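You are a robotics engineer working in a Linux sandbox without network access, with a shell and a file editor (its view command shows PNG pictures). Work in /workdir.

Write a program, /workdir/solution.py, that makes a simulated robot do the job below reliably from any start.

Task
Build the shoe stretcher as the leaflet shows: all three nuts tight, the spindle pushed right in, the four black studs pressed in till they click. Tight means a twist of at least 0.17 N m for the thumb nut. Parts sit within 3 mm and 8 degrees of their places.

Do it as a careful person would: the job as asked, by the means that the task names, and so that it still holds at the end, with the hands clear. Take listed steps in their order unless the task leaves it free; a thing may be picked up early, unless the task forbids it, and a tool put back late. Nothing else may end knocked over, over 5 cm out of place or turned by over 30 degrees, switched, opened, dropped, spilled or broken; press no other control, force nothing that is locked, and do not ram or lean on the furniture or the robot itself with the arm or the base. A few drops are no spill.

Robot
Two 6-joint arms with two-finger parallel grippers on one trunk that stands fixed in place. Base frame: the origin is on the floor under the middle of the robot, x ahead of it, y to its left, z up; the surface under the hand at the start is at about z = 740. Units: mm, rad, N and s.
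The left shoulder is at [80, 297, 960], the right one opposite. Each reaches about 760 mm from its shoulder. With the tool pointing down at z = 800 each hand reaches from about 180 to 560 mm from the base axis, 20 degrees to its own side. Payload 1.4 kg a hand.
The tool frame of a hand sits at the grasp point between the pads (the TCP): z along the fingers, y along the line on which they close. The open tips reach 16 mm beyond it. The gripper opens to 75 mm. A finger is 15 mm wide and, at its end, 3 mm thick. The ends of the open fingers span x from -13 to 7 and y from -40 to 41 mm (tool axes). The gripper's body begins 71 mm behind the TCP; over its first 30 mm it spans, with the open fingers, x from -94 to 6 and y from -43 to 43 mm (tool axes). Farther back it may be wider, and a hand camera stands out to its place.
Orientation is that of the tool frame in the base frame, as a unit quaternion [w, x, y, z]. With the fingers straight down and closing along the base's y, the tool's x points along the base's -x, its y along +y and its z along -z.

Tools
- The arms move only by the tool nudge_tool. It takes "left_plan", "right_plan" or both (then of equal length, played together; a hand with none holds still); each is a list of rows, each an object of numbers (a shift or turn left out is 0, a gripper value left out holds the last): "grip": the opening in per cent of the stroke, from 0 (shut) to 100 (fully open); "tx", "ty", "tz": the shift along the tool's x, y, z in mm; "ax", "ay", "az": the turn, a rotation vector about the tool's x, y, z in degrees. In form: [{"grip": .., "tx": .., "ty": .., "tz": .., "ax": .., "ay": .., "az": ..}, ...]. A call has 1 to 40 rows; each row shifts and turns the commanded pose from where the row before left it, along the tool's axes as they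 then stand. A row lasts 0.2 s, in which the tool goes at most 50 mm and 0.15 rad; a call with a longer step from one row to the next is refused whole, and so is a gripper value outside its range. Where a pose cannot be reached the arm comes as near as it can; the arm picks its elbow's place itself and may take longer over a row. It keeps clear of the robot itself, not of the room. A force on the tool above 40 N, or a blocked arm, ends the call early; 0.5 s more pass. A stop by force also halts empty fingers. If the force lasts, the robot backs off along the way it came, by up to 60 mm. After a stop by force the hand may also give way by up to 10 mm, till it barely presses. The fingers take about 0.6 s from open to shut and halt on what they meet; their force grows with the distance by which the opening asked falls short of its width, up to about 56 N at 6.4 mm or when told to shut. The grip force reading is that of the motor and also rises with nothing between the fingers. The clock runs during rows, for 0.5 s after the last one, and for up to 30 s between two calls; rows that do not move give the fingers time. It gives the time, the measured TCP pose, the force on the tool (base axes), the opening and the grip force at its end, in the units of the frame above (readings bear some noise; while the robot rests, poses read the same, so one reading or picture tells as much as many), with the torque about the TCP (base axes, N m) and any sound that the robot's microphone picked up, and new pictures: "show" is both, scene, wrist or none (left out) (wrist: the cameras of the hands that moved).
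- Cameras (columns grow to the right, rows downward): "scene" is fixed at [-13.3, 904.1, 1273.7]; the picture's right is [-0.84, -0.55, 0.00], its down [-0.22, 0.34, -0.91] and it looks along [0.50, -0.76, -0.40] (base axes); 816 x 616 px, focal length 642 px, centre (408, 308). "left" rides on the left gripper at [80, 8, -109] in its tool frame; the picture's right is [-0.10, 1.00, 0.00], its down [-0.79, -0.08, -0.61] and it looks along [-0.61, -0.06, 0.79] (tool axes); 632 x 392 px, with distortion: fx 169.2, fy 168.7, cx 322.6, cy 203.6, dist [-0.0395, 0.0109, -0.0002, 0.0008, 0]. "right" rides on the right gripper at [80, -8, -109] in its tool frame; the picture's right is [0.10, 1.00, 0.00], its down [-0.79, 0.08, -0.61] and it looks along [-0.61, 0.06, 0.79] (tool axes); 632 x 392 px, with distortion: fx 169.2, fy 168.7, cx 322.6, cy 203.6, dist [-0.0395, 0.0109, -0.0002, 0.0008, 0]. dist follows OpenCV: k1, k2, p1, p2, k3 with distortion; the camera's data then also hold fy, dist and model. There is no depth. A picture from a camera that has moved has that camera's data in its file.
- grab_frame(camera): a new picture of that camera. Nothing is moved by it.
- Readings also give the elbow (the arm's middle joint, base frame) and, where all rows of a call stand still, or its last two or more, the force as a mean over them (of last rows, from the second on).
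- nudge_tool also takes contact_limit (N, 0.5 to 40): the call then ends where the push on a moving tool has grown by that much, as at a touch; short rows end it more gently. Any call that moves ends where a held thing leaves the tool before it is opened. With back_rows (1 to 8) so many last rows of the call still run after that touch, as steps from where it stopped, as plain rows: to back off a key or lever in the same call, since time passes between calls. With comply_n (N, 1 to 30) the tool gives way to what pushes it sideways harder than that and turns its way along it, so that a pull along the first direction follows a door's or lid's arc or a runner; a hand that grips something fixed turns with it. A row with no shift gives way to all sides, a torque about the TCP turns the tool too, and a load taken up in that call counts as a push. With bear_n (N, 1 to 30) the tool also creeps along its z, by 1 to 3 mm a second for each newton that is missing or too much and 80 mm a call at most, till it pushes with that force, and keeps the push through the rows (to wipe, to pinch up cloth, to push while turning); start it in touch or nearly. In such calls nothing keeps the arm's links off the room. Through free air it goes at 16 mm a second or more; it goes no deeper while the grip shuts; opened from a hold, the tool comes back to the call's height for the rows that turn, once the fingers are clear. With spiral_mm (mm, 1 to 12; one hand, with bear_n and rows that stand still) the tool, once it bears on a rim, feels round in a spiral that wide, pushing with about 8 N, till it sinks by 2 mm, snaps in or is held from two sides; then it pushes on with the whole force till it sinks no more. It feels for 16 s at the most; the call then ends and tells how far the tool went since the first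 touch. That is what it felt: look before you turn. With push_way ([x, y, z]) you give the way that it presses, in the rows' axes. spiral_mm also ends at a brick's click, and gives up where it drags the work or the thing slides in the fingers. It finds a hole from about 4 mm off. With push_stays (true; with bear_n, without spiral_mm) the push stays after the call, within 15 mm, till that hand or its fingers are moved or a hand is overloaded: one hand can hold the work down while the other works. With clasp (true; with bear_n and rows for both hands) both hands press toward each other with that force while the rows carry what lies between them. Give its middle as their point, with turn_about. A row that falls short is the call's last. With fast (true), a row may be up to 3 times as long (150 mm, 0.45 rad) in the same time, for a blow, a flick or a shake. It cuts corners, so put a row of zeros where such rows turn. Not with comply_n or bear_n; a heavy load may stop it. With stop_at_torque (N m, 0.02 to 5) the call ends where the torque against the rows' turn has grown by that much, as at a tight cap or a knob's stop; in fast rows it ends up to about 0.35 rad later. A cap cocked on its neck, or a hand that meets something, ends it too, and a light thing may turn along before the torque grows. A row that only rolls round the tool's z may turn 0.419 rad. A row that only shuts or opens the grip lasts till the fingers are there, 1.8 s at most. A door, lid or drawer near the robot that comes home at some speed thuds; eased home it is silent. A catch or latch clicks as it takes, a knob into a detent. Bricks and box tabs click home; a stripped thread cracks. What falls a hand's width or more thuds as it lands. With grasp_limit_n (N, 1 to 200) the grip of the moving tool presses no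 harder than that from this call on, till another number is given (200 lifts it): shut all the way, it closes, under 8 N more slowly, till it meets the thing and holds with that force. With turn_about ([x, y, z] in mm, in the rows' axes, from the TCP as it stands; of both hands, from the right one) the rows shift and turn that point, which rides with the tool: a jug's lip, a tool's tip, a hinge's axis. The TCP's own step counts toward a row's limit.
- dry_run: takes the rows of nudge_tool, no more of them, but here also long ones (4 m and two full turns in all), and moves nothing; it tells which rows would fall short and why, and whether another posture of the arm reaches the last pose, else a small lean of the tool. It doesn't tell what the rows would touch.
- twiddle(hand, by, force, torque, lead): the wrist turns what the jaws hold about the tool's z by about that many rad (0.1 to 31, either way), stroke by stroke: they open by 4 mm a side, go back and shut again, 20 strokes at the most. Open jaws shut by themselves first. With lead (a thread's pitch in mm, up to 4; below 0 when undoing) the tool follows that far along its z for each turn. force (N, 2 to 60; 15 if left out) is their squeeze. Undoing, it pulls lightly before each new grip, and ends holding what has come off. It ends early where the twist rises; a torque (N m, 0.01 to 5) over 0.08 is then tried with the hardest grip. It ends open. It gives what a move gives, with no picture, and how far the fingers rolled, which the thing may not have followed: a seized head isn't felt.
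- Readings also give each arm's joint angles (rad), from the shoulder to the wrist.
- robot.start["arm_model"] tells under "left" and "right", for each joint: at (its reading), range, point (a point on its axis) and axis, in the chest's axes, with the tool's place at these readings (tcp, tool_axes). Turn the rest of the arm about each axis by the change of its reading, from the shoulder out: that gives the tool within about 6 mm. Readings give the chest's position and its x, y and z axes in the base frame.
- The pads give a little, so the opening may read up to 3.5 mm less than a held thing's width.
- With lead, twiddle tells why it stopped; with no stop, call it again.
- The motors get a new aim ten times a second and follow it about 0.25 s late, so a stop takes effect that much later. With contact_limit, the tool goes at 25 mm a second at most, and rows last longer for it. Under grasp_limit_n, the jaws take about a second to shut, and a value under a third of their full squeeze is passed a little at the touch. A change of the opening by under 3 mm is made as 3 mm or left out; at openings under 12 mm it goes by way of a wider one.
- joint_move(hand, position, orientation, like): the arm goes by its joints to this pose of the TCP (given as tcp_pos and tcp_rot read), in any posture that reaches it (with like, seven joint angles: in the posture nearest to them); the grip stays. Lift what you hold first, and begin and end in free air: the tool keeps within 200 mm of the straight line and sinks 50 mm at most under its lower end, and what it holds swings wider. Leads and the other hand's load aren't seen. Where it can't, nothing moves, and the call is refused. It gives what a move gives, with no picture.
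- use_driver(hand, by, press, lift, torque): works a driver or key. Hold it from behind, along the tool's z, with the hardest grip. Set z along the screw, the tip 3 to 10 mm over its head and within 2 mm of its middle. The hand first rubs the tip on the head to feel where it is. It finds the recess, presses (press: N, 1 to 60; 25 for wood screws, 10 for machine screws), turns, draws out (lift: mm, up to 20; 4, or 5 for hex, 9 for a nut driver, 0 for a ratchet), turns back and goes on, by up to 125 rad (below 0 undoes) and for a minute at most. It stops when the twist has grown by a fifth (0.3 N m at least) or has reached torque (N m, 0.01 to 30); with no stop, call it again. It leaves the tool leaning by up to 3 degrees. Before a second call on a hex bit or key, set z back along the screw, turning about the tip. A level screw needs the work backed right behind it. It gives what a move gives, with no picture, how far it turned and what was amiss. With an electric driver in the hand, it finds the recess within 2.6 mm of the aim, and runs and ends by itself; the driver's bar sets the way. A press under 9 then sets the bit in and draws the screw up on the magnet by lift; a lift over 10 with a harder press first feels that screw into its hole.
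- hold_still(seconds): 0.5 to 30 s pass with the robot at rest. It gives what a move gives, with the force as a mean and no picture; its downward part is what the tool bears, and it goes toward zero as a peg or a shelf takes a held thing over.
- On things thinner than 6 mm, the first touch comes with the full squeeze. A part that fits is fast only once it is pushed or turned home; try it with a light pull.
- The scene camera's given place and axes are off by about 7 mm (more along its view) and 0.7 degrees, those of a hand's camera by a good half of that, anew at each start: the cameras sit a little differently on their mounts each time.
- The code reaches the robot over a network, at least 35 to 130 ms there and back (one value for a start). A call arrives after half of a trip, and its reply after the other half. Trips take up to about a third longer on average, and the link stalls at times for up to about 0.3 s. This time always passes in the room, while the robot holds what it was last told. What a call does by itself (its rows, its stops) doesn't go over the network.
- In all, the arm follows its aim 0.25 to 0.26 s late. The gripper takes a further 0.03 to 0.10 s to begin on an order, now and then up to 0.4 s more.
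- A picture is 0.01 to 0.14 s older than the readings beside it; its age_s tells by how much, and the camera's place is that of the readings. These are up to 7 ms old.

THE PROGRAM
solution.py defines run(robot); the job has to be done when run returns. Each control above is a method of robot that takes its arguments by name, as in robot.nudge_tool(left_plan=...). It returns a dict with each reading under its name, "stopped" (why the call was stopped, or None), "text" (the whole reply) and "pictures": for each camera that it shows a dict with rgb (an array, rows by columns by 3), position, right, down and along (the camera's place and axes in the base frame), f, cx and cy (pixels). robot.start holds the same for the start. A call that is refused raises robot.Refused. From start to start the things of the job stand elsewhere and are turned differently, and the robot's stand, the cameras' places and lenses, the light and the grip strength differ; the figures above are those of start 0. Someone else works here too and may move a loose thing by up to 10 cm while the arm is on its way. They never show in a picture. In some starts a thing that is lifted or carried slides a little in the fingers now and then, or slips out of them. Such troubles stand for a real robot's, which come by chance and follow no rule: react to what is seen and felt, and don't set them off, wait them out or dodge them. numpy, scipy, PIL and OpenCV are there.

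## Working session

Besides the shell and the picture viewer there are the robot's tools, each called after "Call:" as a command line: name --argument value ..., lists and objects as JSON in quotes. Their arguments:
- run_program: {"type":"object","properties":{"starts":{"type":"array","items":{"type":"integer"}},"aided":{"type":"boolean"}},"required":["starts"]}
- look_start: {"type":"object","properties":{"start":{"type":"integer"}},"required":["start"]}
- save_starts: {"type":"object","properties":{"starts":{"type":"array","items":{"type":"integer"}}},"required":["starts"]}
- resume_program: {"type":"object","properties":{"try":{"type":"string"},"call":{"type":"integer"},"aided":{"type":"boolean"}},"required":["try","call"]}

Start 0 reads:
t: 0.0
left_tcp_pos: [306.3, 248.6, 1014.1]
left_tcp_rot: [-0.002, -0.001, 1.0, 0.0]
left_force: [-0.4, 0.5, 0.4]
left_ft_torque: [-0.01, -0.02, -0.01]
left_gripper_width: 75.0
left_gripper_force: 0.1
left_joint angles: [0.175, 0.096, 0.0, 1.59, 1.459, 1.569, 0.176]
left_elbow: [105.0, 291.9, 1223.2]
right_tcp_pos: [295.3, -411.1, 984.2]
right_tcp_rot: [0.001, 0.002, 1.0, -0.007]
right_force: [-0.7, 0.4, -0.5]
right_ft_torque: [-0.02, 0.03, -0.02]
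right_gripper_width: 75.0
right_gripper_force: 0.1
right_joint angles: [-0.372, 0.101, 0.0, 1.702, 1.332, 1.583, -0.37]
right_elbow: [103.0, -317.2, 1223.0]
chest position: [0.1, -0.1, 960.0]
chest axes: [[1.0, -0.0002, 0.0], [0.0002, 1.0, 0.0], [0.0, 0.0, 1.0]]
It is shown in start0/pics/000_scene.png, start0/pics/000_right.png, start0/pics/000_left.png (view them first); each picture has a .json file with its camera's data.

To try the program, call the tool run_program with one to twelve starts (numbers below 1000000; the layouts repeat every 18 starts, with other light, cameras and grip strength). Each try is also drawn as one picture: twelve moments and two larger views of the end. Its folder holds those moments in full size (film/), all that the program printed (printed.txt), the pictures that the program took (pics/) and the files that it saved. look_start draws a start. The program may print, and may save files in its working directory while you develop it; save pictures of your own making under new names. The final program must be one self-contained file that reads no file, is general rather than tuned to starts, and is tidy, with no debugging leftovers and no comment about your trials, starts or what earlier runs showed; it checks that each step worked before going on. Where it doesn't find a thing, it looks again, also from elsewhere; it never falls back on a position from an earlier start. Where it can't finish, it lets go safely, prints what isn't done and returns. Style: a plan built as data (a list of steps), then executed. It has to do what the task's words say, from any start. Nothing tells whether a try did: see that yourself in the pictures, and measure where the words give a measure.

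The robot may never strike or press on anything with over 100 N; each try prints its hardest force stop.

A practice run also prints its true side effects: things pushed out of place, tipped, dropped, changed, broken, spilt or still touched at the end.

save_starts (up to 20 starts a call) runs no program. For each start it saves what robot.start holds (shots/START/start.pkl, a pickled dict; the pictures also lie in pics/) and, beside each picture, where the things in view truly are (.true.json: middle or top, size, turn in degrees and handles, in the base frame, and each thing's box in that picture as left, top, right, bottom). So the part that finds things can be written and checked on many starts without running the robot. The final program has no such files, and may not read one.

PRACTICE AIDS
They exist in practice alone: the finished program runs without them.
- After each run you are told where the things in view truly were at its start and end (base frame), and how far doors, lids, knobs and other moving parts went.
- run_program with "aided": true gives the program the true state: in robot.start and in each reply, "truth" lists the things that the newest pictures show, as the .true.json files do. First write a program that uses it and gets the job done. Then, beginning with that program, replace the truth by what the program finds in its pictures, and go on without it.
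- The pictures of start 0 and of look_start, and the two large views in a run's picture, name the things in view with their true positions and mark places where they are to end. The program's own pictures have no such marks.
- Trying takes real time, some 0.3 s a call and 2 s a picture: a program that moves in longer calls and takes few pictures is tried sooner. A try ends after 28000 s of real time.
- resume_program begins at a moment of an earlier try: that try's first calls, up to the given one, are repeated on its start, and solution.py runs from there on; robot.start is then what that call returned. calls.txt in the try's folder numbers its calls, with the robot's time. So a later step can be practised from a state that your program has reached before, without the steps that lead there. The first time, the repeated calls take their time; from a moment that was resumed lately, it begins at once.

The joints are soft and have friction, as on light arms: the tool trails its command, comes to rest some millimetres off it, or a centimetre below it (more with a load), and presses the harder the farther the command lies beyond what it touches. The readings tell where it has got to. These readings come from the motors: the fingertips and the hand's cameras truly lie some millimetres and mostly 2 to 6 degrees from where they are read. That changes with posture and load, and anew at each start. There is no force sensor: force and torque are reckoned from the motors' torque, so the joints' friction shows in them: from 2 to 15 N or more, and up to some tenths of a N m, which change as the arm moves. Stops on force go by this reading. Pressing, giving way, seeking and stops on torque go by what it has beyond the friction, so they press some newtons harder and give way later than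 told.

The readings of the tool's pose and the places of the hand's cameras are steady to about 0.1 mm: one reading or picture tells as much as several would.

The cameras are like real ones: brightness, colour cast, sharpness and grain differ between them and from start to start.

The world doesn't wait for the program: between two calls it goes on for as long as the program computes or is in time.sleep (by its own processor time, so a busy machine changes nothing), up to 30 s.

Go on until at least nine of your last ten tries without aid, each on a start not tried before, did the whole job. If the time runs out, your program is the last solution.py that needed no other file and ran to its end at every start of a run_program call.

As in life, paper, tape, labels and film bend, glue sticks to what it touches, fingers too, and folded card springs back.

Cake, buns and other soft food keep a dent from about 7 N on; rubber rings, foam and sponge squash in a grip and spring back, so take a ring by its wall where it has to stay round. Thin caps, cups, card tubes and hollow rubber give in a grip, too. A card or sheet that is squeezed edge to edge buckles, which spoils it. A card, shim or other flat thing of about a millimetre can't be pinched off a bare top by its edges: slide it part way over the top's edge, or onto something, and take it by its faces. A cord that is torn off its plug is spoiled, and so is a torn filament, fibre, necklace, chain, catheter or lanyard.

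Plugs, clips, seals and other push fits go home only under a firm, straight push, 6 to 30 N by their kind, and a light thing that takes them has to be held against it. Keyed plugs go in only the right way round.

```bash
cd /workdir; ls -laR . | head -50; cat start0/pics/*.json; nproc; free -g; python3 -V; pip list 2>/dev/null | head -80
```

```text
.:
total 16
drwxr-xr-x  4 agent agent 4096 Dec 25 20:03 .
drwxr-xr-x 22 root  root  4096 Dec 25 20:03 ..
drwxr-xr-x  2 agent agent 4096 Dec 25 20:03 pics
drwxr-xr-x  3 agent agent 4096 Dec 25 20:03 start0

./pics:
total 8
drwxr-xr-x 2 agent agent 4096 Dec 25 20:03 .
drwxr-xr-x 4 agent agent 4096 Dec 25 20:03 ..

./start0:
total 12
drwxr-xr-x 3 agent agent 4096 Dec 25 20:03 .
drwxr-xr-x 4 agent agent 4096 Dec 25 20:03 ..
drwxr-xr-x 2 agent agent 4096 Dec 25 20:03 pics

./start0/pics:
total 1376
drwxr-xr-x 2 agent agent   4096 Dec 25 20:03 .
drwxr-xr-x 3 agent agent   4096 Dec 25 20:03 ..
-rw-r--r-- 1 agent agent    274 Jan  1  1970 000_left.json
-rw-r--r-- 1 agent agent 301709 Jan  1  1970 000_left.png
-rw-r--r-- 1 agent agent    277 Jan  1  1970 000_right.json
-rw-r--r-- 1 agent agent 361101 Jan  1  1970 000_right.png
-rw-r--r-- 1 agent agent    194 Jan  1  1970 000_scene.json
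-rw-r--r-- 1 agent agent 719074 Jan  1  1970 000_scene.png
{"position": [226.3, 255.9, 1123.4], "right": [0.097, 0.9953, -0.0019], "down": [0.7896, -0.0758, 0.609], "along": [0.606, -0.0606, -0.7932], "f": 169.2, "cx": 322.6, "cy": 203.6, "fy": 168.7, "dist": [-0.0395, 0.0109, -0.0002, 0.0008, 0], "model": "radial", "age_s": 0.086}{"position": [214.3, -417.6, 1093.7], "right": [-0.0937, 0.9955, -0.0153], "down": [0.7864, 0.0834, 0.6121], "along": [0.6106, 0.0453, -0.7907], "f": 169.2, "cx": 322.6, "cy": 203.6, "fy": 168.7, "dist": [-0.0395, 0.0109, -0.0002, 0.0008, 0], "model": "radial", "age_s": 0.098}{"position": [-13.3, 904.1, 1273.7], "right": [-0.8352, -0.55, 0.0], "down": [-0.2224, 0.3377, -0.9146], "along": [0.503, -0.7638, -0.4044], "f": 641.5, "cx": 408.0, "cy": 308.0, "age_s": 0.095}2
               total        used        free      shared  buff/cache   available
Mem:               3           0           3           0           0           3
Swap:              0           0           0
Python 3.13.15
```

View /workdir/start0/pics/000_scene.png

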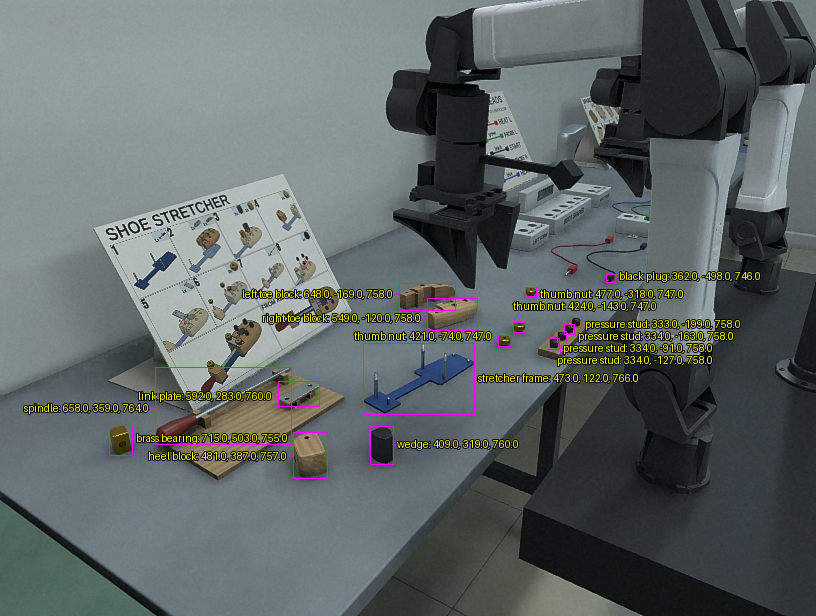

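View /workdir/start0/pics/000_right.png

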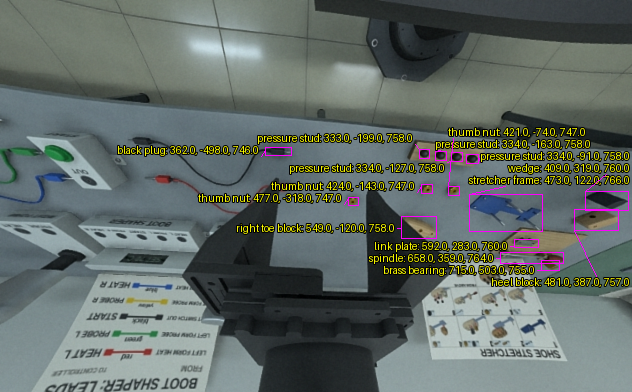

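View /workdir/start0/pics/000_left.png

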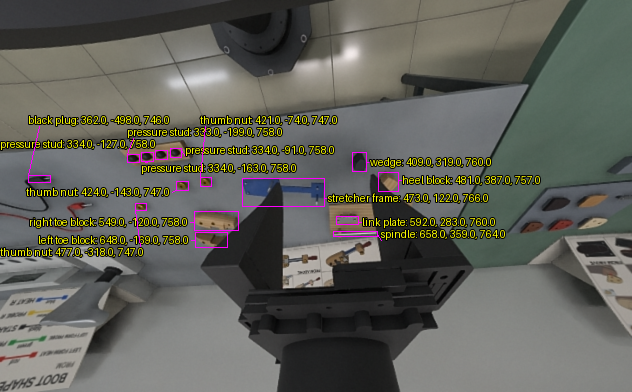

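Call:
save_starts --starts '[0,1,2,3,4,5,6,7,8,9,10,11,12,13,14,15,16,17]'

```text
shots/0: start.pkl, pics/000_scene.true.json, pics/000_right.true.json, pics/000_left.true.json
shots/1: start.pkl, pics/000_scene.true.json, pics/000_right.true.json, pics/000_left.true.json
shots/2: start.pkl, pics/000_scene.true.json, pics/000_right.true.json, pics/000_left.true.json
shots/3: start.pkl, pics/000_scene.true.json, pics/000_right.true.json, pics/000_left.true.json
shots/4: start.pkl, pics/000_scene.true.json, pics/000_right.true.json, pics/000_left.true.json
shots/5: start.pkl, pics/000_scene.true.json, pics/000_right.true.json, pics/000_left.true.json
shots/6: start.pkl, pics/000_scene.true.json, pics/000_right.true.json, pics/000_left.true.json
shots/7: start.pkl, pics/000_scene.true.json, pics/000_right.true.json, pics/000_left.true.json
shots/8: start.pkl, pics/000_scene.true.json, pics/000_right.true.json, pics/000_left.true.json
shots/9: start.pkl, pics/000_scene.true.json, pics/000_right.true.json, pics/000_left.true.json
shots/10: start.pkl, pics/000_scene.true.json, pics/000_right.true.json, pics/000_left.true.json
shots/11: start.pkl, pics/000_scene.true.json, pics/000_right.true.json, pics/000_left.true.json
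shots/12: start.pkl, pics/000_scene.true.json, pics/000_right.true.json, pics/000_left.true.json
shots/13: start.pkl, pics/000_scene.true.json, pics/000_right.true.json, pics/000_left.true.json
shots/14: start.pkl, pics/000_scene.true.json, pics/000_right.true.json, pics/000_left.true.json
shots/15: start.pkl, pics/000_scene.true.json, pics/000_right.true.json, pics/000_left.true.json
shots/16: start.pkl, pics/000_scene.true.json, pics/000_right.true.json, pics/000_left.true.json
shots/17: start.pkl, pics/000_scene.true.json, pics/000_right.true.json, pics/000_left.true.json
```

```bash
cd /workdir; ls shots/0 shots/0/pics; cat shots/0/pics/000_scene.true.json; echo; python3 -c "
import pickle
d=pickle.load(open('shots/0/start.pkl','rb'))
for k,v in d.items():
    if k=='pictures':
        for c,p in v.items(): print(c,{a:(b if a!='rgb' else b.shape) for a,b in p.items()})
    else: print(k,repr(v))
"; python3 -c "import numpy, scipy, cv2, PIL; print(numpy.__version__, scipy.__version__, cv2.__version__, PIL.__version__)"; python3 -c "import matplotlib" ; which gcc g++ cc; python3 -c "help('modules')" 2>/dev/null | tail -80
```

```text
shots/0:
pics
start.pkl

shots/0/pics:
000_left.json
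000_left.png
000_left.true.json
000_right.json
000_right.png
000_right.true.json
000_scene.json
000_scene.png
000_scene.true.json
{"time_s": 0.0, "things": [{"name": "stretcher frame", "centre": [473.0, 122.0, 766.0], "size": [216.0, 61.0, 51.0], "yaw": -100.0, "tilt": 0, "foot_top_z": [740.0, 791.0], "box": [363, 343, 474, 414]}, {"name": "left toe block", "centre": [648.0, -169.0, 758.0], "size": [132.0, 41.0, 37.0], "yaw": -105.0, "tilt": 0, "foot_top_z": [740.0, 777.0], "box": [399, 283, 455, 310]}, {"name": "right toe block", "centre": [549.0, -120.0, 758.0], "size": [132.0, 41.0, 37.0], "yaw": -106.0, "tilt": 0, "foot_top_z": [740.0, 777.0], "box": [427, 298, 477, 330]}, {"name": "brass bearing", "centre": [715.0, 503.0, 755.0], "size": [22.0, 20.0, 30.0], "yaw": -21.0, "tilt": 0, "foot_top_z": [740.0, 770.0], "box": [109, 425, 132, 455]}, {"name": "wedge", "centre": [409.0, 319.0, 760.0], "size": [27.0, 24.0, 40.0], "yaw": 163.0, "tilt": 0, "foot_top_z": [740.0, 780.0], "box": [370, 426, 393, 464]}, {"name": "heel block", "centre": [481.0, 387.0, 757.0], "size": [36.0, 50.0, 34.0], "yaw": -124.0, "tilt": 0, "foot_top_z": [740.0, 774.0], "box": [293, 432, 327, 478]}, {"name": "link plate", "centre": [592.0, 283.0, 760.0], "size": [24.0, 64.0, 4.0], "yaw": -3.0, "tilt": 0, "foot_top_z": [758.0, 762.0], "box": [278, 381, 319, 406]}, {"name": "spindle", "centre": [658.0, 359.0, 764.0], "size": [240.0, 26.0, 26.0], "yaw": -93.0, "tilt": 9, "foot_top_z": [749.0, 779.0], "box": [155, 367, 291, 444]}, {"name": "pressure stud", "centre": [334.0, -91.0, 758.0], "size": [16.0, 16.0, 20.0], "yaw": -90.0, "tilt": 0, "foot_top_z": [748.0, 768.0], "box": [549, 338, 559, 349]}, {"name": "pressure stud", "centre": [334.0, -127.0, 758.0], "size": [16.0, 16.0, 20.0], "yaw": -90.0, "tilt":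 0, "foot_top_z": [748.0, 768.0], "box": [557, 331, 566, 341]}, {"name": "pressure stud", "centre": [334.0, -163.0, 758.0], "size": [16.0, 16.0, 20.0], "yaw": -90.0, "tilt": 0, "foot_top_z": [748.0, 768.0], "box": [564, 324, 574, 334]}, {"name": "pressure stud", "centre": [333.0, -199.0, 758.0], "size": [16.0, 16.0, 20.0], "yaw": -90.0, "tilt": 0, "foot_top_z": [748.0, 768.0], "box": [571, 317, 581, 327]}, {"name": "thumb nut", "centre": [424.0, -143.0, 747.0], "size": [23.0, 23.0, 14.0], "yaw": 97.0, "tilt": 0, "foot_top_z": [740.0, 754.0], "box": [513, 322, 525, 332]}, {"name": "thumb nut", "centre": [421.0, -74.0, 747.0], "size": [23.0, 23.0, 14.0], "yaw": 131.0, "tilt": 0, "foot_top_z": [740.0, 754.0], "box": [498, 335, 511, 346]}, {"name": "thumb nut", "centre": [477.0, -318.0, 747.0], "size": [23.0, 23.0, 14.0], "yaw": -124.0, "tilt": 0, "foot_top_z": [740.0, 754.0], "box": [525, 287, 536, 296]}, {"name": "black plug", "centre": [362.0, -498.0, 746.0], "size": [12.0, 12.0, 52.0], "yaw": -90.0, "tilt": 90, "foot_top_z": [740.0, 752.0], "box": [606, 274, 615, 282]}]}
stopped None
text 't: 0.0\nleft_tcp_pos: [306.3, 248.6, 1014.1]\nleft_tcp_rot: [-0.002, -0.001, 1.0, 0.0]\nleft_force: [-0.4, 0.5, 0.4]\nleft_ft_torque: [-0.01, -0.02, -0.01]\nleft_gripper_width: 75.0\nleft_gripper_force: 0.1\nleft_joint angles: [0.175, 0.096, 0.0, 1.59, 1.459, 1.569, 0.176]\nleft_elbow: [105.0, 291.9, 1223.2]\nright_tcp_pos: [295.3, -411.1, 984.2]\nright_tcp_rot: [0.001, 0.002, 1.0, -0.007]\nright_force: [-0.7, 0.4, -0.5]\nright_ft_torque: [-0.02, 0.03, -0.02]\nright_gripper_width: 75.0\nright_gripper_force: 0.1\nright_joint angles: [-0.372, 0.101, 0.0, 1.702, 1.332, 1.583, -0.37]\nright_elbow: [103.0, -317.2, 1223.0]\nchest position: [0.1, -0.1, 960.0]\nchest axes: [[1.0, -0.0002, 0.0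], [0.0002, 1.0, 0.0], [0.0, 0.0, 1.0]]'
t 0.0
left_tcp_pos [306.3, 248.6, 1014.1]
left_tcp_rot [-0.002, -0.001, 1.0, 0.0]
left_force [-0.4, 0.5, 0.4]
left_ft_torque [-0.01, -0.02, -0.01]
left_gripper_width 75.0
left_gripper_force 0.1
left_joint angles [0.175, 0.096, 0.0, 1.59, 1.459, 1.569, 0.176]
left_elbow [105.0, 291.9, 1223.2]
right_tcp_pos [295.3, -411.1, 984.2]
right_tcp_rot [0.001, 0.002, 1.0, -0.007]
right_force [-0.7, 0.4, -0.5]
right_ft_torque [-0.02, 0.03, -0.02]
right_gripper_width 75.0
right_gripper_force 0.1
right_joint angles [-0.372, 0.101, 0.0, 1.702, 1.332, 1.583, -0.37]
right_elbow [103.0, -317.2, 1223.0]
chest position [0.1, -0.1, 960.0]
chest axes [[1.0, -0.0002, 0.0], [0.0002, 1.0, 0.0], [0.0, 0.0, 1.0]]
scene {'position': array([ -13.3,  904.1, 1273.7]), 'right': array([-0.8352, -0.55  ,  0.    ]), 'down': array([-0.2224,  0.3377, -0.9146]), 'along': array([ 0.503 , -0.7638, -0.4044]), 'f': 641.5, 'cx': 408.0, 'cy': 308.0, 'age_s': 0.095, 'rgb': (616, 816, 3)}
right {'position': array([ 214.3, -417.6, 1093.7]), 'right': array([-0.0937,  0.9955, -0.0153]), 'down': array([0.7864, 0.0834, 0.6121]), 'along': array([ 0.6106,  0.0453, -0.7907]), 'f': 169.2, 'cx': 322.6, 'cy': 203.6, 'fy': 168.7, 'dist': array([-0.0395,  0.0109, -0.0002,  0.0008,  0.    ]), 'model': 'radial', 'age_s': 0.098, 'rgb': (392, 632, 3)}
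left {'position': array([ 226.3,  255.9, 1123.4]), 'right': array([ 0.097 ,  0.9953, -0.0019]), 'down': array([ 0.7896, -0.0758,  0.609 ]), 'along': array([ 0.606 , -0.0606, -0.7932]), 'f': 169.2, 'cx': 322.6, 'cy': 203.6, 'fy': 168.7, 'dist': array([-0.0395,  0.0109, -0.0002,  0.0008,  0.    ]), 'model': 'radial', 'age_s': 0.086, 'rgb': (392, 632, 3)}
arm_model {'left': {'at': [0.17418, 0.09669, 0.0, 1.58947, 1.45944, 1.56923, 0.17593], 'range': [[-2.58309, 3.01942], [-1.53589, 2.05949], [0.0, 0.0], [0.03491, 3.05433], [-1.53589, 1.53589], [0.03491, 3.10669], [-2.05949, 2.05949]], 'point': [[60.0, 300.0, -40.9], [79.7, 296.5, 0.0], [79.7, 296.5, 0.0], [104.8, 292.1, 262.8], [351.3, 248.7, 294.2], [389.9, 242.0, 220.0], [350.8, 248.8, 184.9]], 'axis': [[0.0, 0.0, -1.0], [0.1733, 0.9849, 0.0], [0.0, 0.0, 0.0], [0.1733, 0.9849, 0.0], [0.1733, 0.9849, 0.0], [0.9849, -0.1733, -0.004], [0.0042, 0.0009, 1.0]], 'slides': [False, False, False, False, False, False, False], 'tcp': [306.3, 248.6, 54.0], 'tool_axes': [[-1.0, -0.0017, 0.0042], [-0.0017, 1.0, -0.0008], [-0.0042, -0.0009, -1.0]]}, 'right': {'at': [-0.37193, 0.10088, 0.0, 1.70187, 1.33204, 1.58371, -0.36931], 'range': [[-2.58309, 3.01942], [-1.53589, 2.05949], [0.0, 0.0], [0.03491, 3.05433], [-1.53589, 1.53589], [0.03491, 3.10669], [-2.05949, 2.05949]], 'point': [[60.0, -300.0, -40.9], [78.6, -307.2, 0.0], [78.6, -307.2, 0.0], [103.4, -316.9, 262.7], [338.4, -408.6, 264.8], [375.6, -423.2, 191.0], [338.9, -409.3, 155.5]], 'axis': [[0.0, 0.0, 1.0], [0.3635, 0.9316, 0.0], [0.0, 0.0, 0.0], [0.3635, 0.9316, 0.0], [0.3635, 0.9316, 0.0], [-0.9316, 0.3635, -0.0069], [0.0017, -0.0145, -0.9999]], 'slides': [False, False, False, False, False, False, False], 'tcp': [295.1, -411.1, 24.4], 'tool_axes': [[-1.0, 0.0028, -0.0018], [0.0028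, 0.9999, -0.0145], [0.0017, -0.0145, -0.9999]]}}
2.3.5 1.16.1 4.12.0 12.3.0
__future__          _string             fileinput           resource
__hello__           _strptime           fnmatch             rlcompleter
__phello__          _struct             fractions           robot_link
_abc                _suggestions        fsspec              runpy
_aix_support        _symtable           ftplib              sched
_android_support    _sysconfig          functools           scipy
_apple_support      _sysconfigdata__linux_x86_64-linux-gnu gc                  secrets
_ast                _testbuffer         genericpath         select
_asyncio            _testcapi           getopt              selectors
_bisect             _testclinic         getpass             shelve
_blake2             _testclinic_limited gettext             shlex
_bz2                _testexternalinspection glfw                shutil
_codecs             _testimportmultiple glob                signal
_codecs_cn          _testinternalcapi   graphlib            site
_codecs_hk          _testlimitedcapi    grp                 smtplib
_codecs_iso2022     _testmultiphase     gzip                socket
_codecs_jp          _testsinglephase    hashlib             socketserver
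_codecs_kr          _thread             heapq               sqlite3
_codecs_tw          _threading_local    hmac                sre_compile
_collections        _tokenize           html                sre_constants
_collections_abc    _tracemalloc        http                sre_parse
_colorize           _typing             idlelib             ssl
_compat_pickle      _uuid               imaplib             stat
_compression        _warnings           importlib           statistics
_contextvars        _weakref            importlib_resources string
_csv                _weakrefset         inspect             stringprep
_ctypes             _xxtestfuzz         io                  struct
_ctypes_test        _zoneinfo           ipaddress           subprocess
_curses             abc                 itertools           symtable
_curses_panel       absl                json                sys
_datetime           antigravity         keyword             sysconfig
_dbm                argparse            linecache           syslog
_decimal            array               locale              tabnanny
_elementtree        ast                 logging             tarfile
_functools          asyncio             lzma                tempfile
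_gdbm               atexit              mailbox             termios
_hashlib            base64              marshal             test
_heapq              bdb                 math                textwrap
_imp                binascii            mimetypes           this
_interpchannels     bisect              mmap                threading
_interpqueues       builtins            modulefinder        time
_interpreters       bz2                 mujoco              timeit
_io                 cProfile            multiprocessing     tkinter
_ios_support        calendar            netrc               token
_json               cmath               ntpath              tokenize
_locale             cmd                 nturl2path          tomllib
_lsprof             code                numbers             trace
_lzma               codecs              numpy               traceback
_markupbase         codeop              opcode              tracemalloc
_md5                collections         operator            tty
_multibytecodec     colorsys            optparse            turtle
_multiprocessing    compileall          os                  turtledemo
_opcode             concurrent          pathlib             types
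_opcode_metadata    configparser        pdb                 typing
_operator           contextlib          pickle              typing_extensions
_osx_support        contextvars         pickletools         unicodedata
_pickle             copy                pkgutil             unittest
_posixshmem         copyreg             platform            urllib
_posixsubprocess    csv                 plistlib            uuid
_py_abc             ctypes              poplib              venv
_pydatetime         curses              posix               warnings
_pydecimal          cv2                 posixpath           wave
_pyio               dataclasses         pprint              weakref
_pylong             datetime            profile             webbrowser
_pyrepl             dbm                 pstats              wsgiref
_queue              decimal             pty                 xml
_random             difflib             pwd                 xmlrpc
_sha1               dis                 py_compile          xxlimited
_sha2               doctest             pyclbr              xxlimited_35
_sha3               email               pydoc               xxsubtype
_signal             encodings           pydoc_data          zipapp
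_sitebuiltins       ensurepip           pyexpat             zipfile
_socket             enum                queue               zipimport
_sqlite3            errno               quopri              zipp
_sre                etils               random              zlib
_ssl                faulthandler        re                  zoneinfo

Enter any module name to get more help.  Or, type "modules spam" to search
for modules whose name or summary contain the string "spam".
Traceback (most recent call last):
  File "<string>", line 1, in <module>
    import matplotlib
ModuleNotFoundError: No module named 'matplotlib'
which: no gcc in (/usr/local/sbin:/usr/local/bin:/usr/sbin:/usr/bin:/sbin:/bin)
which: no g++ in (/usr/local/sbin:/usr/local/bin:/usr/sbin:/usr/bin:/sbin:/bin)
which: no cc in (/usr/local/sbin:/usr/local/bin:/usr/sbin:/usr/bin:/sbin:/bin)
```

```bash
cd /workdir; mkdir -p w; python3 -c "
import cv2, numpy as np
ims=[]
for s in range(18):
    im=cv2.imread(f'shots/{s}/pics/000_scene.png')
    im=cv2.resize(im,(544,411),interpolation=cv2.INTER_AREA)
    cv2.putText(im,str(s),(5,25),0,0.9,(0,0,255),2)
    ims.append(im)
for k in range(2):
    cv2.imwrite(f'w/all{k}.png',np.vstack([np.hstack(ims[k*9+3*r:k*9+3*r+3]) for r in range(3)]))
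im=cv2.imread('shots/0/pics/000_scene.png')
cv2.imwrite('w/leaf.png',cv2.resize(im[160:500,80:420],None,fx=4,fy=4,interpolation=cv2.INTER_CUBIC))
"
python3 -c "
import json
for s in range(18):
    seen={}
    for c in ['scene','left','right']:
        for t in json.load(open(f'/workdir/shots/{s}/pics/000_{c}.true.json'))['things']:
            seen[(t['name'],tuple(t['centre']))]=t
    print('start',s)
    for k,t in seen.items(): print('   ',t['name'],t['centre'],t['size'],t['yaw'],t['tilt'],t['foot_top_z'])
" > w/layouts.txt; head -120 w/layouts.txt
```

```text
start 0
    stretcher frame [473.0, 122.0, 766.0] [216.0, 61.0, 51.0] -100.0 0 [740.0, 791.0]
    left toe block [648.0, -169.0, 758.0] [132.0, 41.0, 37.0] -105.0 0 [740.0, 777.0]
    right toe block [549.0, -120.0, 758.0] [132.0, 41.0, 37.0] -106.0 0 [740.0, 777.0]
    brass bearing [715.0, 503.0, 755.0] [22.0, 20.0, 30.0] -21.0 0 [740.0, 770.0]
    wedge [409.0, 319.0, 760.0] [27.0, 24.0, 40.0] 163.0 0 [740.0, 780.0]
    heel block [481.0, 387.0, 757.0] [36.0, 50.0, 34.0] -124.0 0 [740.0, 774.0]
    link plate [592.0, 283.0, 760.0] [24.0, 64.0, 4.0] -3.0 0 [758.0, 762.0]
    spindle [658.0, 359.0, 764.0] [240.0, 26.0, 26.0] -93.0 9 [749.0, 779.0]
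    pressure stud [334.0, -91.0, 758.0] [16.0, 16.0, 20.0] -90.0 0 [748.0, 768.0]
    pressure stud [334.0, -127.0, 758.0] [16.0, 16.0, 20.0] -90.0 0 [748.0, 768.0]
    pressure stud [334.0, -163.0, 758.0] [16.0, 16.0, 20.0] -90.0 0 [748.0, 768.0]
    pressure stud [333.0, -199.0, 758.0] [16.0, 16.0, 20.0] -90.0 0 [748.0, 768.0]
    thumb nut [424.0, -143.0, 747.0] [23.0, 23.0, 14.0] 97.0 0 [740.0, 754.0]
    thumb nut [421.0, -74.0, 747.0] [23.0, 23.0, 14.0] 131.0 0 [740.0, 754.0]
    thumb nut [477.0, -318.0, 747.0] [23.0, 23.0, 14.0] -124.0 0 [740.0, 754.0]
    black plug [362.0, -498.0, 746.0] [12.0, 12.0, 52.0] -90.0 90 [740.0, 752.0]
start 1
    stretcher frame [328.0, 138.0, 766.0] [216.0, 61.0, 51.0] -178.0 0 [740.0, 791.0]
    left toe block [563.0, -359.0, 758.0] [132.0, 41.0, 37.0] -82.0 0 [740.0, 777.0]
    right toe block [448.0, -304.0, 758.0] [132.0, 41.0, 37.0] -87.0 0 [740.0, 777.0]
    brass bearing [370.0, 43.0, 755.0] [22.0, 20.0, 30.0] -62.0 0 [740.0, 770.0]
    wedge [283.0, 206.0, 760.0] [27.0, 24.0, 40.0] 104.0 0 [740.0, 780.0]
    heel block [458.0, -39.0, 757.0] [36.0, 50.0, 34.0] -155.0 0 [740.0, 774.0]
    link plate [528.0, 137.0, 760.0] [24.0, 64.0, 4.0] 8.0 0 [758.0, 762.0]
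    spindle [577.0, 224.0, 764.0] [240.0, 26.0, 26.0] -82.0 9 [749.0, 779.0]
    pressure stud [237.0, -305.0, 758.0] [16.0, 16.0, 20.0] -85.0 0 [748.0, 768.0]
    pressure stud [241.0, -340.0, 758.0] [16.0, 16.0, 20.0] -85.0 0 [748.0, 768.0]
    pressure stud [244.0, -376.0, 758.0] [16.0, 16.0, 20.0] -85.0 0 [748.0, 768.0]
    pressure stud [247.0, -412.0, 758.0] [16.0, 16.0, 20.0] -85.0 0 [748.0, 768.0]
    thumb nut [348.0, -224.0, 747.0] [23.0, 23.0, 14.0] -131.0 0 [740.0, 754.0]
    thumb nut [278.0, -235.0, 747.0] [23.0, 23.0, 14.0] -63.0 0 [740.0, 754.0]
    thumb nut [380.0, -408.0, 747.0] [23.0, 23.0, 14.0] -80.0 0 [740.0, 754.0]
    plug block [242.0, -358.0, 747.0] [150.0, 40.0, 14.0] -85.0 0 [740.0, 754.0]
start 2
    stretcher frame [317.0, -83.0, 766.0] [216.0, 61.0, 51.0] -145.0 0 [740.0, 791.0]
    left toe block [466.0, -279.0, 758.0] [132.0, 41.0, 37.0] -94.0 0 [740.0, 777.0]
    right toe block [398.0, -293.0, 758.0] [132.0, 41.0, 37.0] -94.0 0 [740.0, 777.0]
    brass bearing [231.0, 43.0, 755.0] [22.0, 20.0, 30.0] -143.0 0 [740.0, 770.0]
    wedge [252.0, 250.0, 760.0] [27.0, 24.0, 40.0] 16.0 0 [740.0, 780.0]
    heel block [307.0, 354.0, 757.0] [36.0, 50.0, 34.0] -64.0 0 [740.0, 774.0]
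    link plate [412.0, 89.0, 760.0] [24.0, 64.0, 4.0] 7.0 0 [758.0, 762.0]
    spindle [463.0, 175.0, 764.0] [240.0, 26.0, 26.0] -83.0 9 [749.0, 779.0]
    pressure stud [199.0, -232.0, 758.0] [16.0, 16.0, 20.0] -66.0 0 [748.0, 768.0]
    pressure stud [214.0, -265.0, 758.0] [16.0, 16.0, 20.0] -66.0 0 [748.0, 768.0]
    pressure stud [228.0, -298.0, 758.0] [16.0, 16.0, 20.0] -66.0 0 [748.0, 768.0]
    pressure stud [243.0, -330.0, 758.0] [16.0, 16.0, 20.0] -66.0 0 [748.0, 768.0]
    thumb nut [329.0, -205.0, 747.0] [23.0, 23.0, 14.0] -92.0 0 [740.0, 754.0]
    thumb nut [337.0, -253.0, 747.0] [23.0, 23.0, 14.0] -27.0 0 [740.0, 754.0]
    thumb nut [332.0, -363.0, 747.0] [23.0, 23.0, 14.0] -6.0 0 [740.0, 754.0]
    plug block [221.0, -281.0, 747.0] [150.0, 40.0, 14.0] -66.0 0 [740.0, 754.0]
start 3
    stretcher frame [490.0, -87.0, 766.0] [216.0, 61.0, 51.0] 83.0 0 [740.0, 791.0]
    left toe block [539.0, -315.0, 758.0] [132.0, 41.0, 37.0] -98.0 0 [740.0, 777.0]
    right toe block [444.0, -319.0, 758.0] [132.0, 41.0, 37.0] -85.0 0 [740.0, 777.0]
    brass bearing [610.0, 103.0, 755.0] [22.0, 20.0, 30.0] -146.0 0 [740.0, 770.0]
    wedge [355.0, 139.0, 760.0] [27.0, 24.0, 40.0] 167.0 0 [740.0, 780.0]
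    heel block [254.0, -126.0, 757.0] [36.0, 50.0, 34.0] -125.0 0 [740.0, 774.0]
    link plate [511.0, 202.0, 760.0] [24.0, 64.0, 4.0] 8.0 0 [758.0, 762.0]
    spindle [560.0, 289.0, 764.0] [240.0, 26.0, 26.0] -82.0 9 [749.0, 779.0]
    pressure stud [244.0, -221.0, 758.0] [16.0, 16.0, 20.0] -83.0 0 [748.0, 768.0]
    pressure stud [248.0, -256.0, 758.0] [16.0, 16.0, 20.0] -83.0 0 [748.0, 768.0]
    pressure stud [252.0, -292.0, 758.0] [16.0, 16.0, 20.0] -83.0 0 [748.0, 768.0]
    pressure stud [257.0, -328.0, 758.0] [16.0, 16.0, 20.0] -83.0 0 [748.0, 768.0]
    thumb nut [416.0, -94.0, 747.0] [23.0, 23.0, 14.0] -160.0 0 [740.0, 754.0]
    thumb nut [356.0, -281.0, 747.0] [23.0, 23.0, 14.0] 121.0 0 [740.0, 754.0]
    thumb nut [360.0, -331.0, 747.0] [23.0, 23.0, 14.0] -148.0 0 [740.0, 754.0]
    plug block [250.0, -274.0, 747.0] [150.0, 40.0, 14.0] -83.0 0 [740.0, 754.0]
start 4
    stretcher frame [455.0, -56.0, 766.0] [216.0, 61.0, 51.0] -8.0 0 [740.0, 791.0]
    left toe block [612.0, -354.0, 758.0] [132.0, 41.0, 37.0] -127.0 0 [740.0, 777.0]
    right toe block [500.0, -205.0, 758.0] [132.0, 41.0, 37.0] -104.0 0 [740.0, 777.0]
    brass bearing [316.0, 305.0, 755.0] [22.0, 20.0, 30.0] -38.0 0 [740.0, 770.0]
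    wedge [427.0, 73.0, 760.0] [27.0, 24.0, 40.0] 17.0 0 [740.0, 780.0]
    heel block [419.0, 398.0, 757.0] [36.0, 50.0, 34.0] 160.0 0 [740.0, 774.0]
    link plate [560.0, 147.0, 760.0] [24.0, 64.0, 4.0] 9.0 0 [758.0, 762.0]
    spindle [608.0, 235.0, 764.0] [240.0, 26.0, 26.0] -81.0 9 [749.0, 779.0]
    pressure stud [298.0, -223.0, 758.0] [16.0, 16.0, 20.0] -95.0 0 [748.0, 768.0]
    pressure stud [295.0, -259.0, 758.0] [16.0, 16.0, 20.0] -95.0 0 [748.0, 768.0]
    pressure stud [292.0, -295.0, 758.0] [16.0, 16.0, 20.0] -95.0 0 [748.0, 768.0]
    pressure stud [288.0, -330.0, 758.0] [16.0, 16.0, 20.0] -95.0 0 [748.0, 768.0]
    thumb nut [422.0, -211.0, 747.0] [23.0, 23.0, 14.0] -46.0 0 [740.0, 754.0]
    thumb nut [366.0, -246.0, 747.0] [23.0, 23.0, 14.0] 168.0 0 [740.0, 754.0]
    thumb nut [356.0, -339.0, 747.0] [23.0, 23.0, 14.0] 147.0 0 [740.0, 754.0]
    plug block [293.0, -277.0, 747.0] [150.0, 40.0, 14.0] -95.0 0 [740.0, 754.0]
start 5
    stretcher frame [557.0, -126.0, 766.0] [216.0, 61.0, 51.0] 47.0 0 [740.0, 791.0]
    left toe block [616.0, -358.0, 758.0] [132.0, 41.0, 37.0] -94.0 0 [740.0, 777.0]
    right toe block [498.0, -361.0, 758.0] [132.0, 41.0, 37.0] -107.0 0 [740.0, 777.0]
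    brass bearing [653.0, 147.0, 755.0] [22.0, 20.0, 30.0] -141.0 0 [740.0, 770.0]
    wedge [683.0, 309.0, 760.0] [27.0, 24.0, 40.0] 178.0 0 [740.0, 780.0]
    heel block [317.0, 33.0, 757.0] [36.0, 50.0, 34.0] -33.0 0 [740.0, 774.0]
    link plate [526.0, 125.0, 760.0] [24.0, 64.0, 4.0] 0.0 0 [758.0, 762.0]
    spindle [586.0, 204.0, 764.0] [240.0, 26.0, 26.0] -90.0 9 [749.0, 779.0]
    pressure stud [340.0, -242.0, 758.0] [16.0, 16.0, 20.0] -91.0 0 [748.0, 768.0]
    pressure stud [339.0, -278.0, 758.0] [16.0, 16.0, 20.0] -91.0 0 [748.0, 768.0]
    pressure stud [339.0, -314.0, 758.0] [16.0, 16.0, 20.0] -91.0 0 [748.0, 768.0]
    pressure stud [338.0, -350.0, 758.0] [16.0, 16.0, 20.0] -91.0 0 [748.0, 768.0]
    thumb nut [315.0, -129.0, 747.0] [23.0, 23.0, 14.0] -78.0 0 [740.0, 754.0]
    thumb nut [521.0, -261.0, 747.0] [23.0, 23.0, 14.0] -80.0 0 [740.0, 754.0]
    thumb nut [397.0, -379.0, 747.0] [23.0, 23.0, 14.0] -102.0 0 [740.0, 754.0]
    black plug [312.0, -648.0, 746.0] [12.0, 12.0, 52.0] -90.0 90 [740.0, 752.0]
start 6
    stretcher frame [461.0, 3.0, 766.0] [216.0, 61.0, 51.0] 123.0 0 [740.0, 791.0]
    left toe block [561.0, -212.0, 758.0] [132.0, 41.0, 37.0] -68.0 0 [740.0, 777.0]
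    right toe block [426.0, -194.0, 758.0] [132.0, 41.0, 37.0] -77.0 0 [740.0, 777.0]
    brass bearing [318.0, 16.0, 755.0] [22.0, 20.0, 30.0] 46.0 0 [740.0, 770.0]
    wedge [283.0, 298.0, 760.0] [27.0, 24.0, 40.0] 121.0 0 [740.0, 780.0]
    heel block [364.0, 222.0, 757.0] [36.0, 50.0, 34.0] 110.0 0 [740.0, 774.0]
    link plate [502.0, 293.0, 760.0] [24.0, 64.0, 4.0] 8.0 0 [758.0, 762.0]
    spindle [552.0, 379.0, 764.0] [240.0, 26.0, 26.0] -82.0 9 [749.0, 779.0]
    pressure stud [242.0, -156.0, 758.0] [16.0, 16.0, 20.0] -94.0 0 [748.0, 768.0]
    pressure stud [240.0, -192.0, 758.0] [16.0, 16.0, 20.0] -94.0 0 [748.0, 768.0]
    pressure stud [238.0, -228.0, 758.0] [16.0, 16.0, 20.0] -94.0 0 [748.0, 768.0]
    pressure stud [235.0, -264.0, 758.0] [16.0, 16.0, 20.0] -94.0 0 [748.0, 768.0]
    thumb nut [254.0, -78.0, 747.0] [23.0, 23.0, 14.0] -112.0 0 [740.0, 754.0]
    thumb nut [352.0, -148.0, 747.0] [23.0, 23.0, 14.0] -157.0 0 [740.0, 754.0]
    thumb nut [469.0, -382.0, 747.0] [23.0, 23.0, 14.0] 157.0 0 [740.0, 754.0]
    plug block [239.0, -210.0, 747.0] [150.0, 40.0, 14.0] -94.0 0 [740.0, 754.0]
start 7
```

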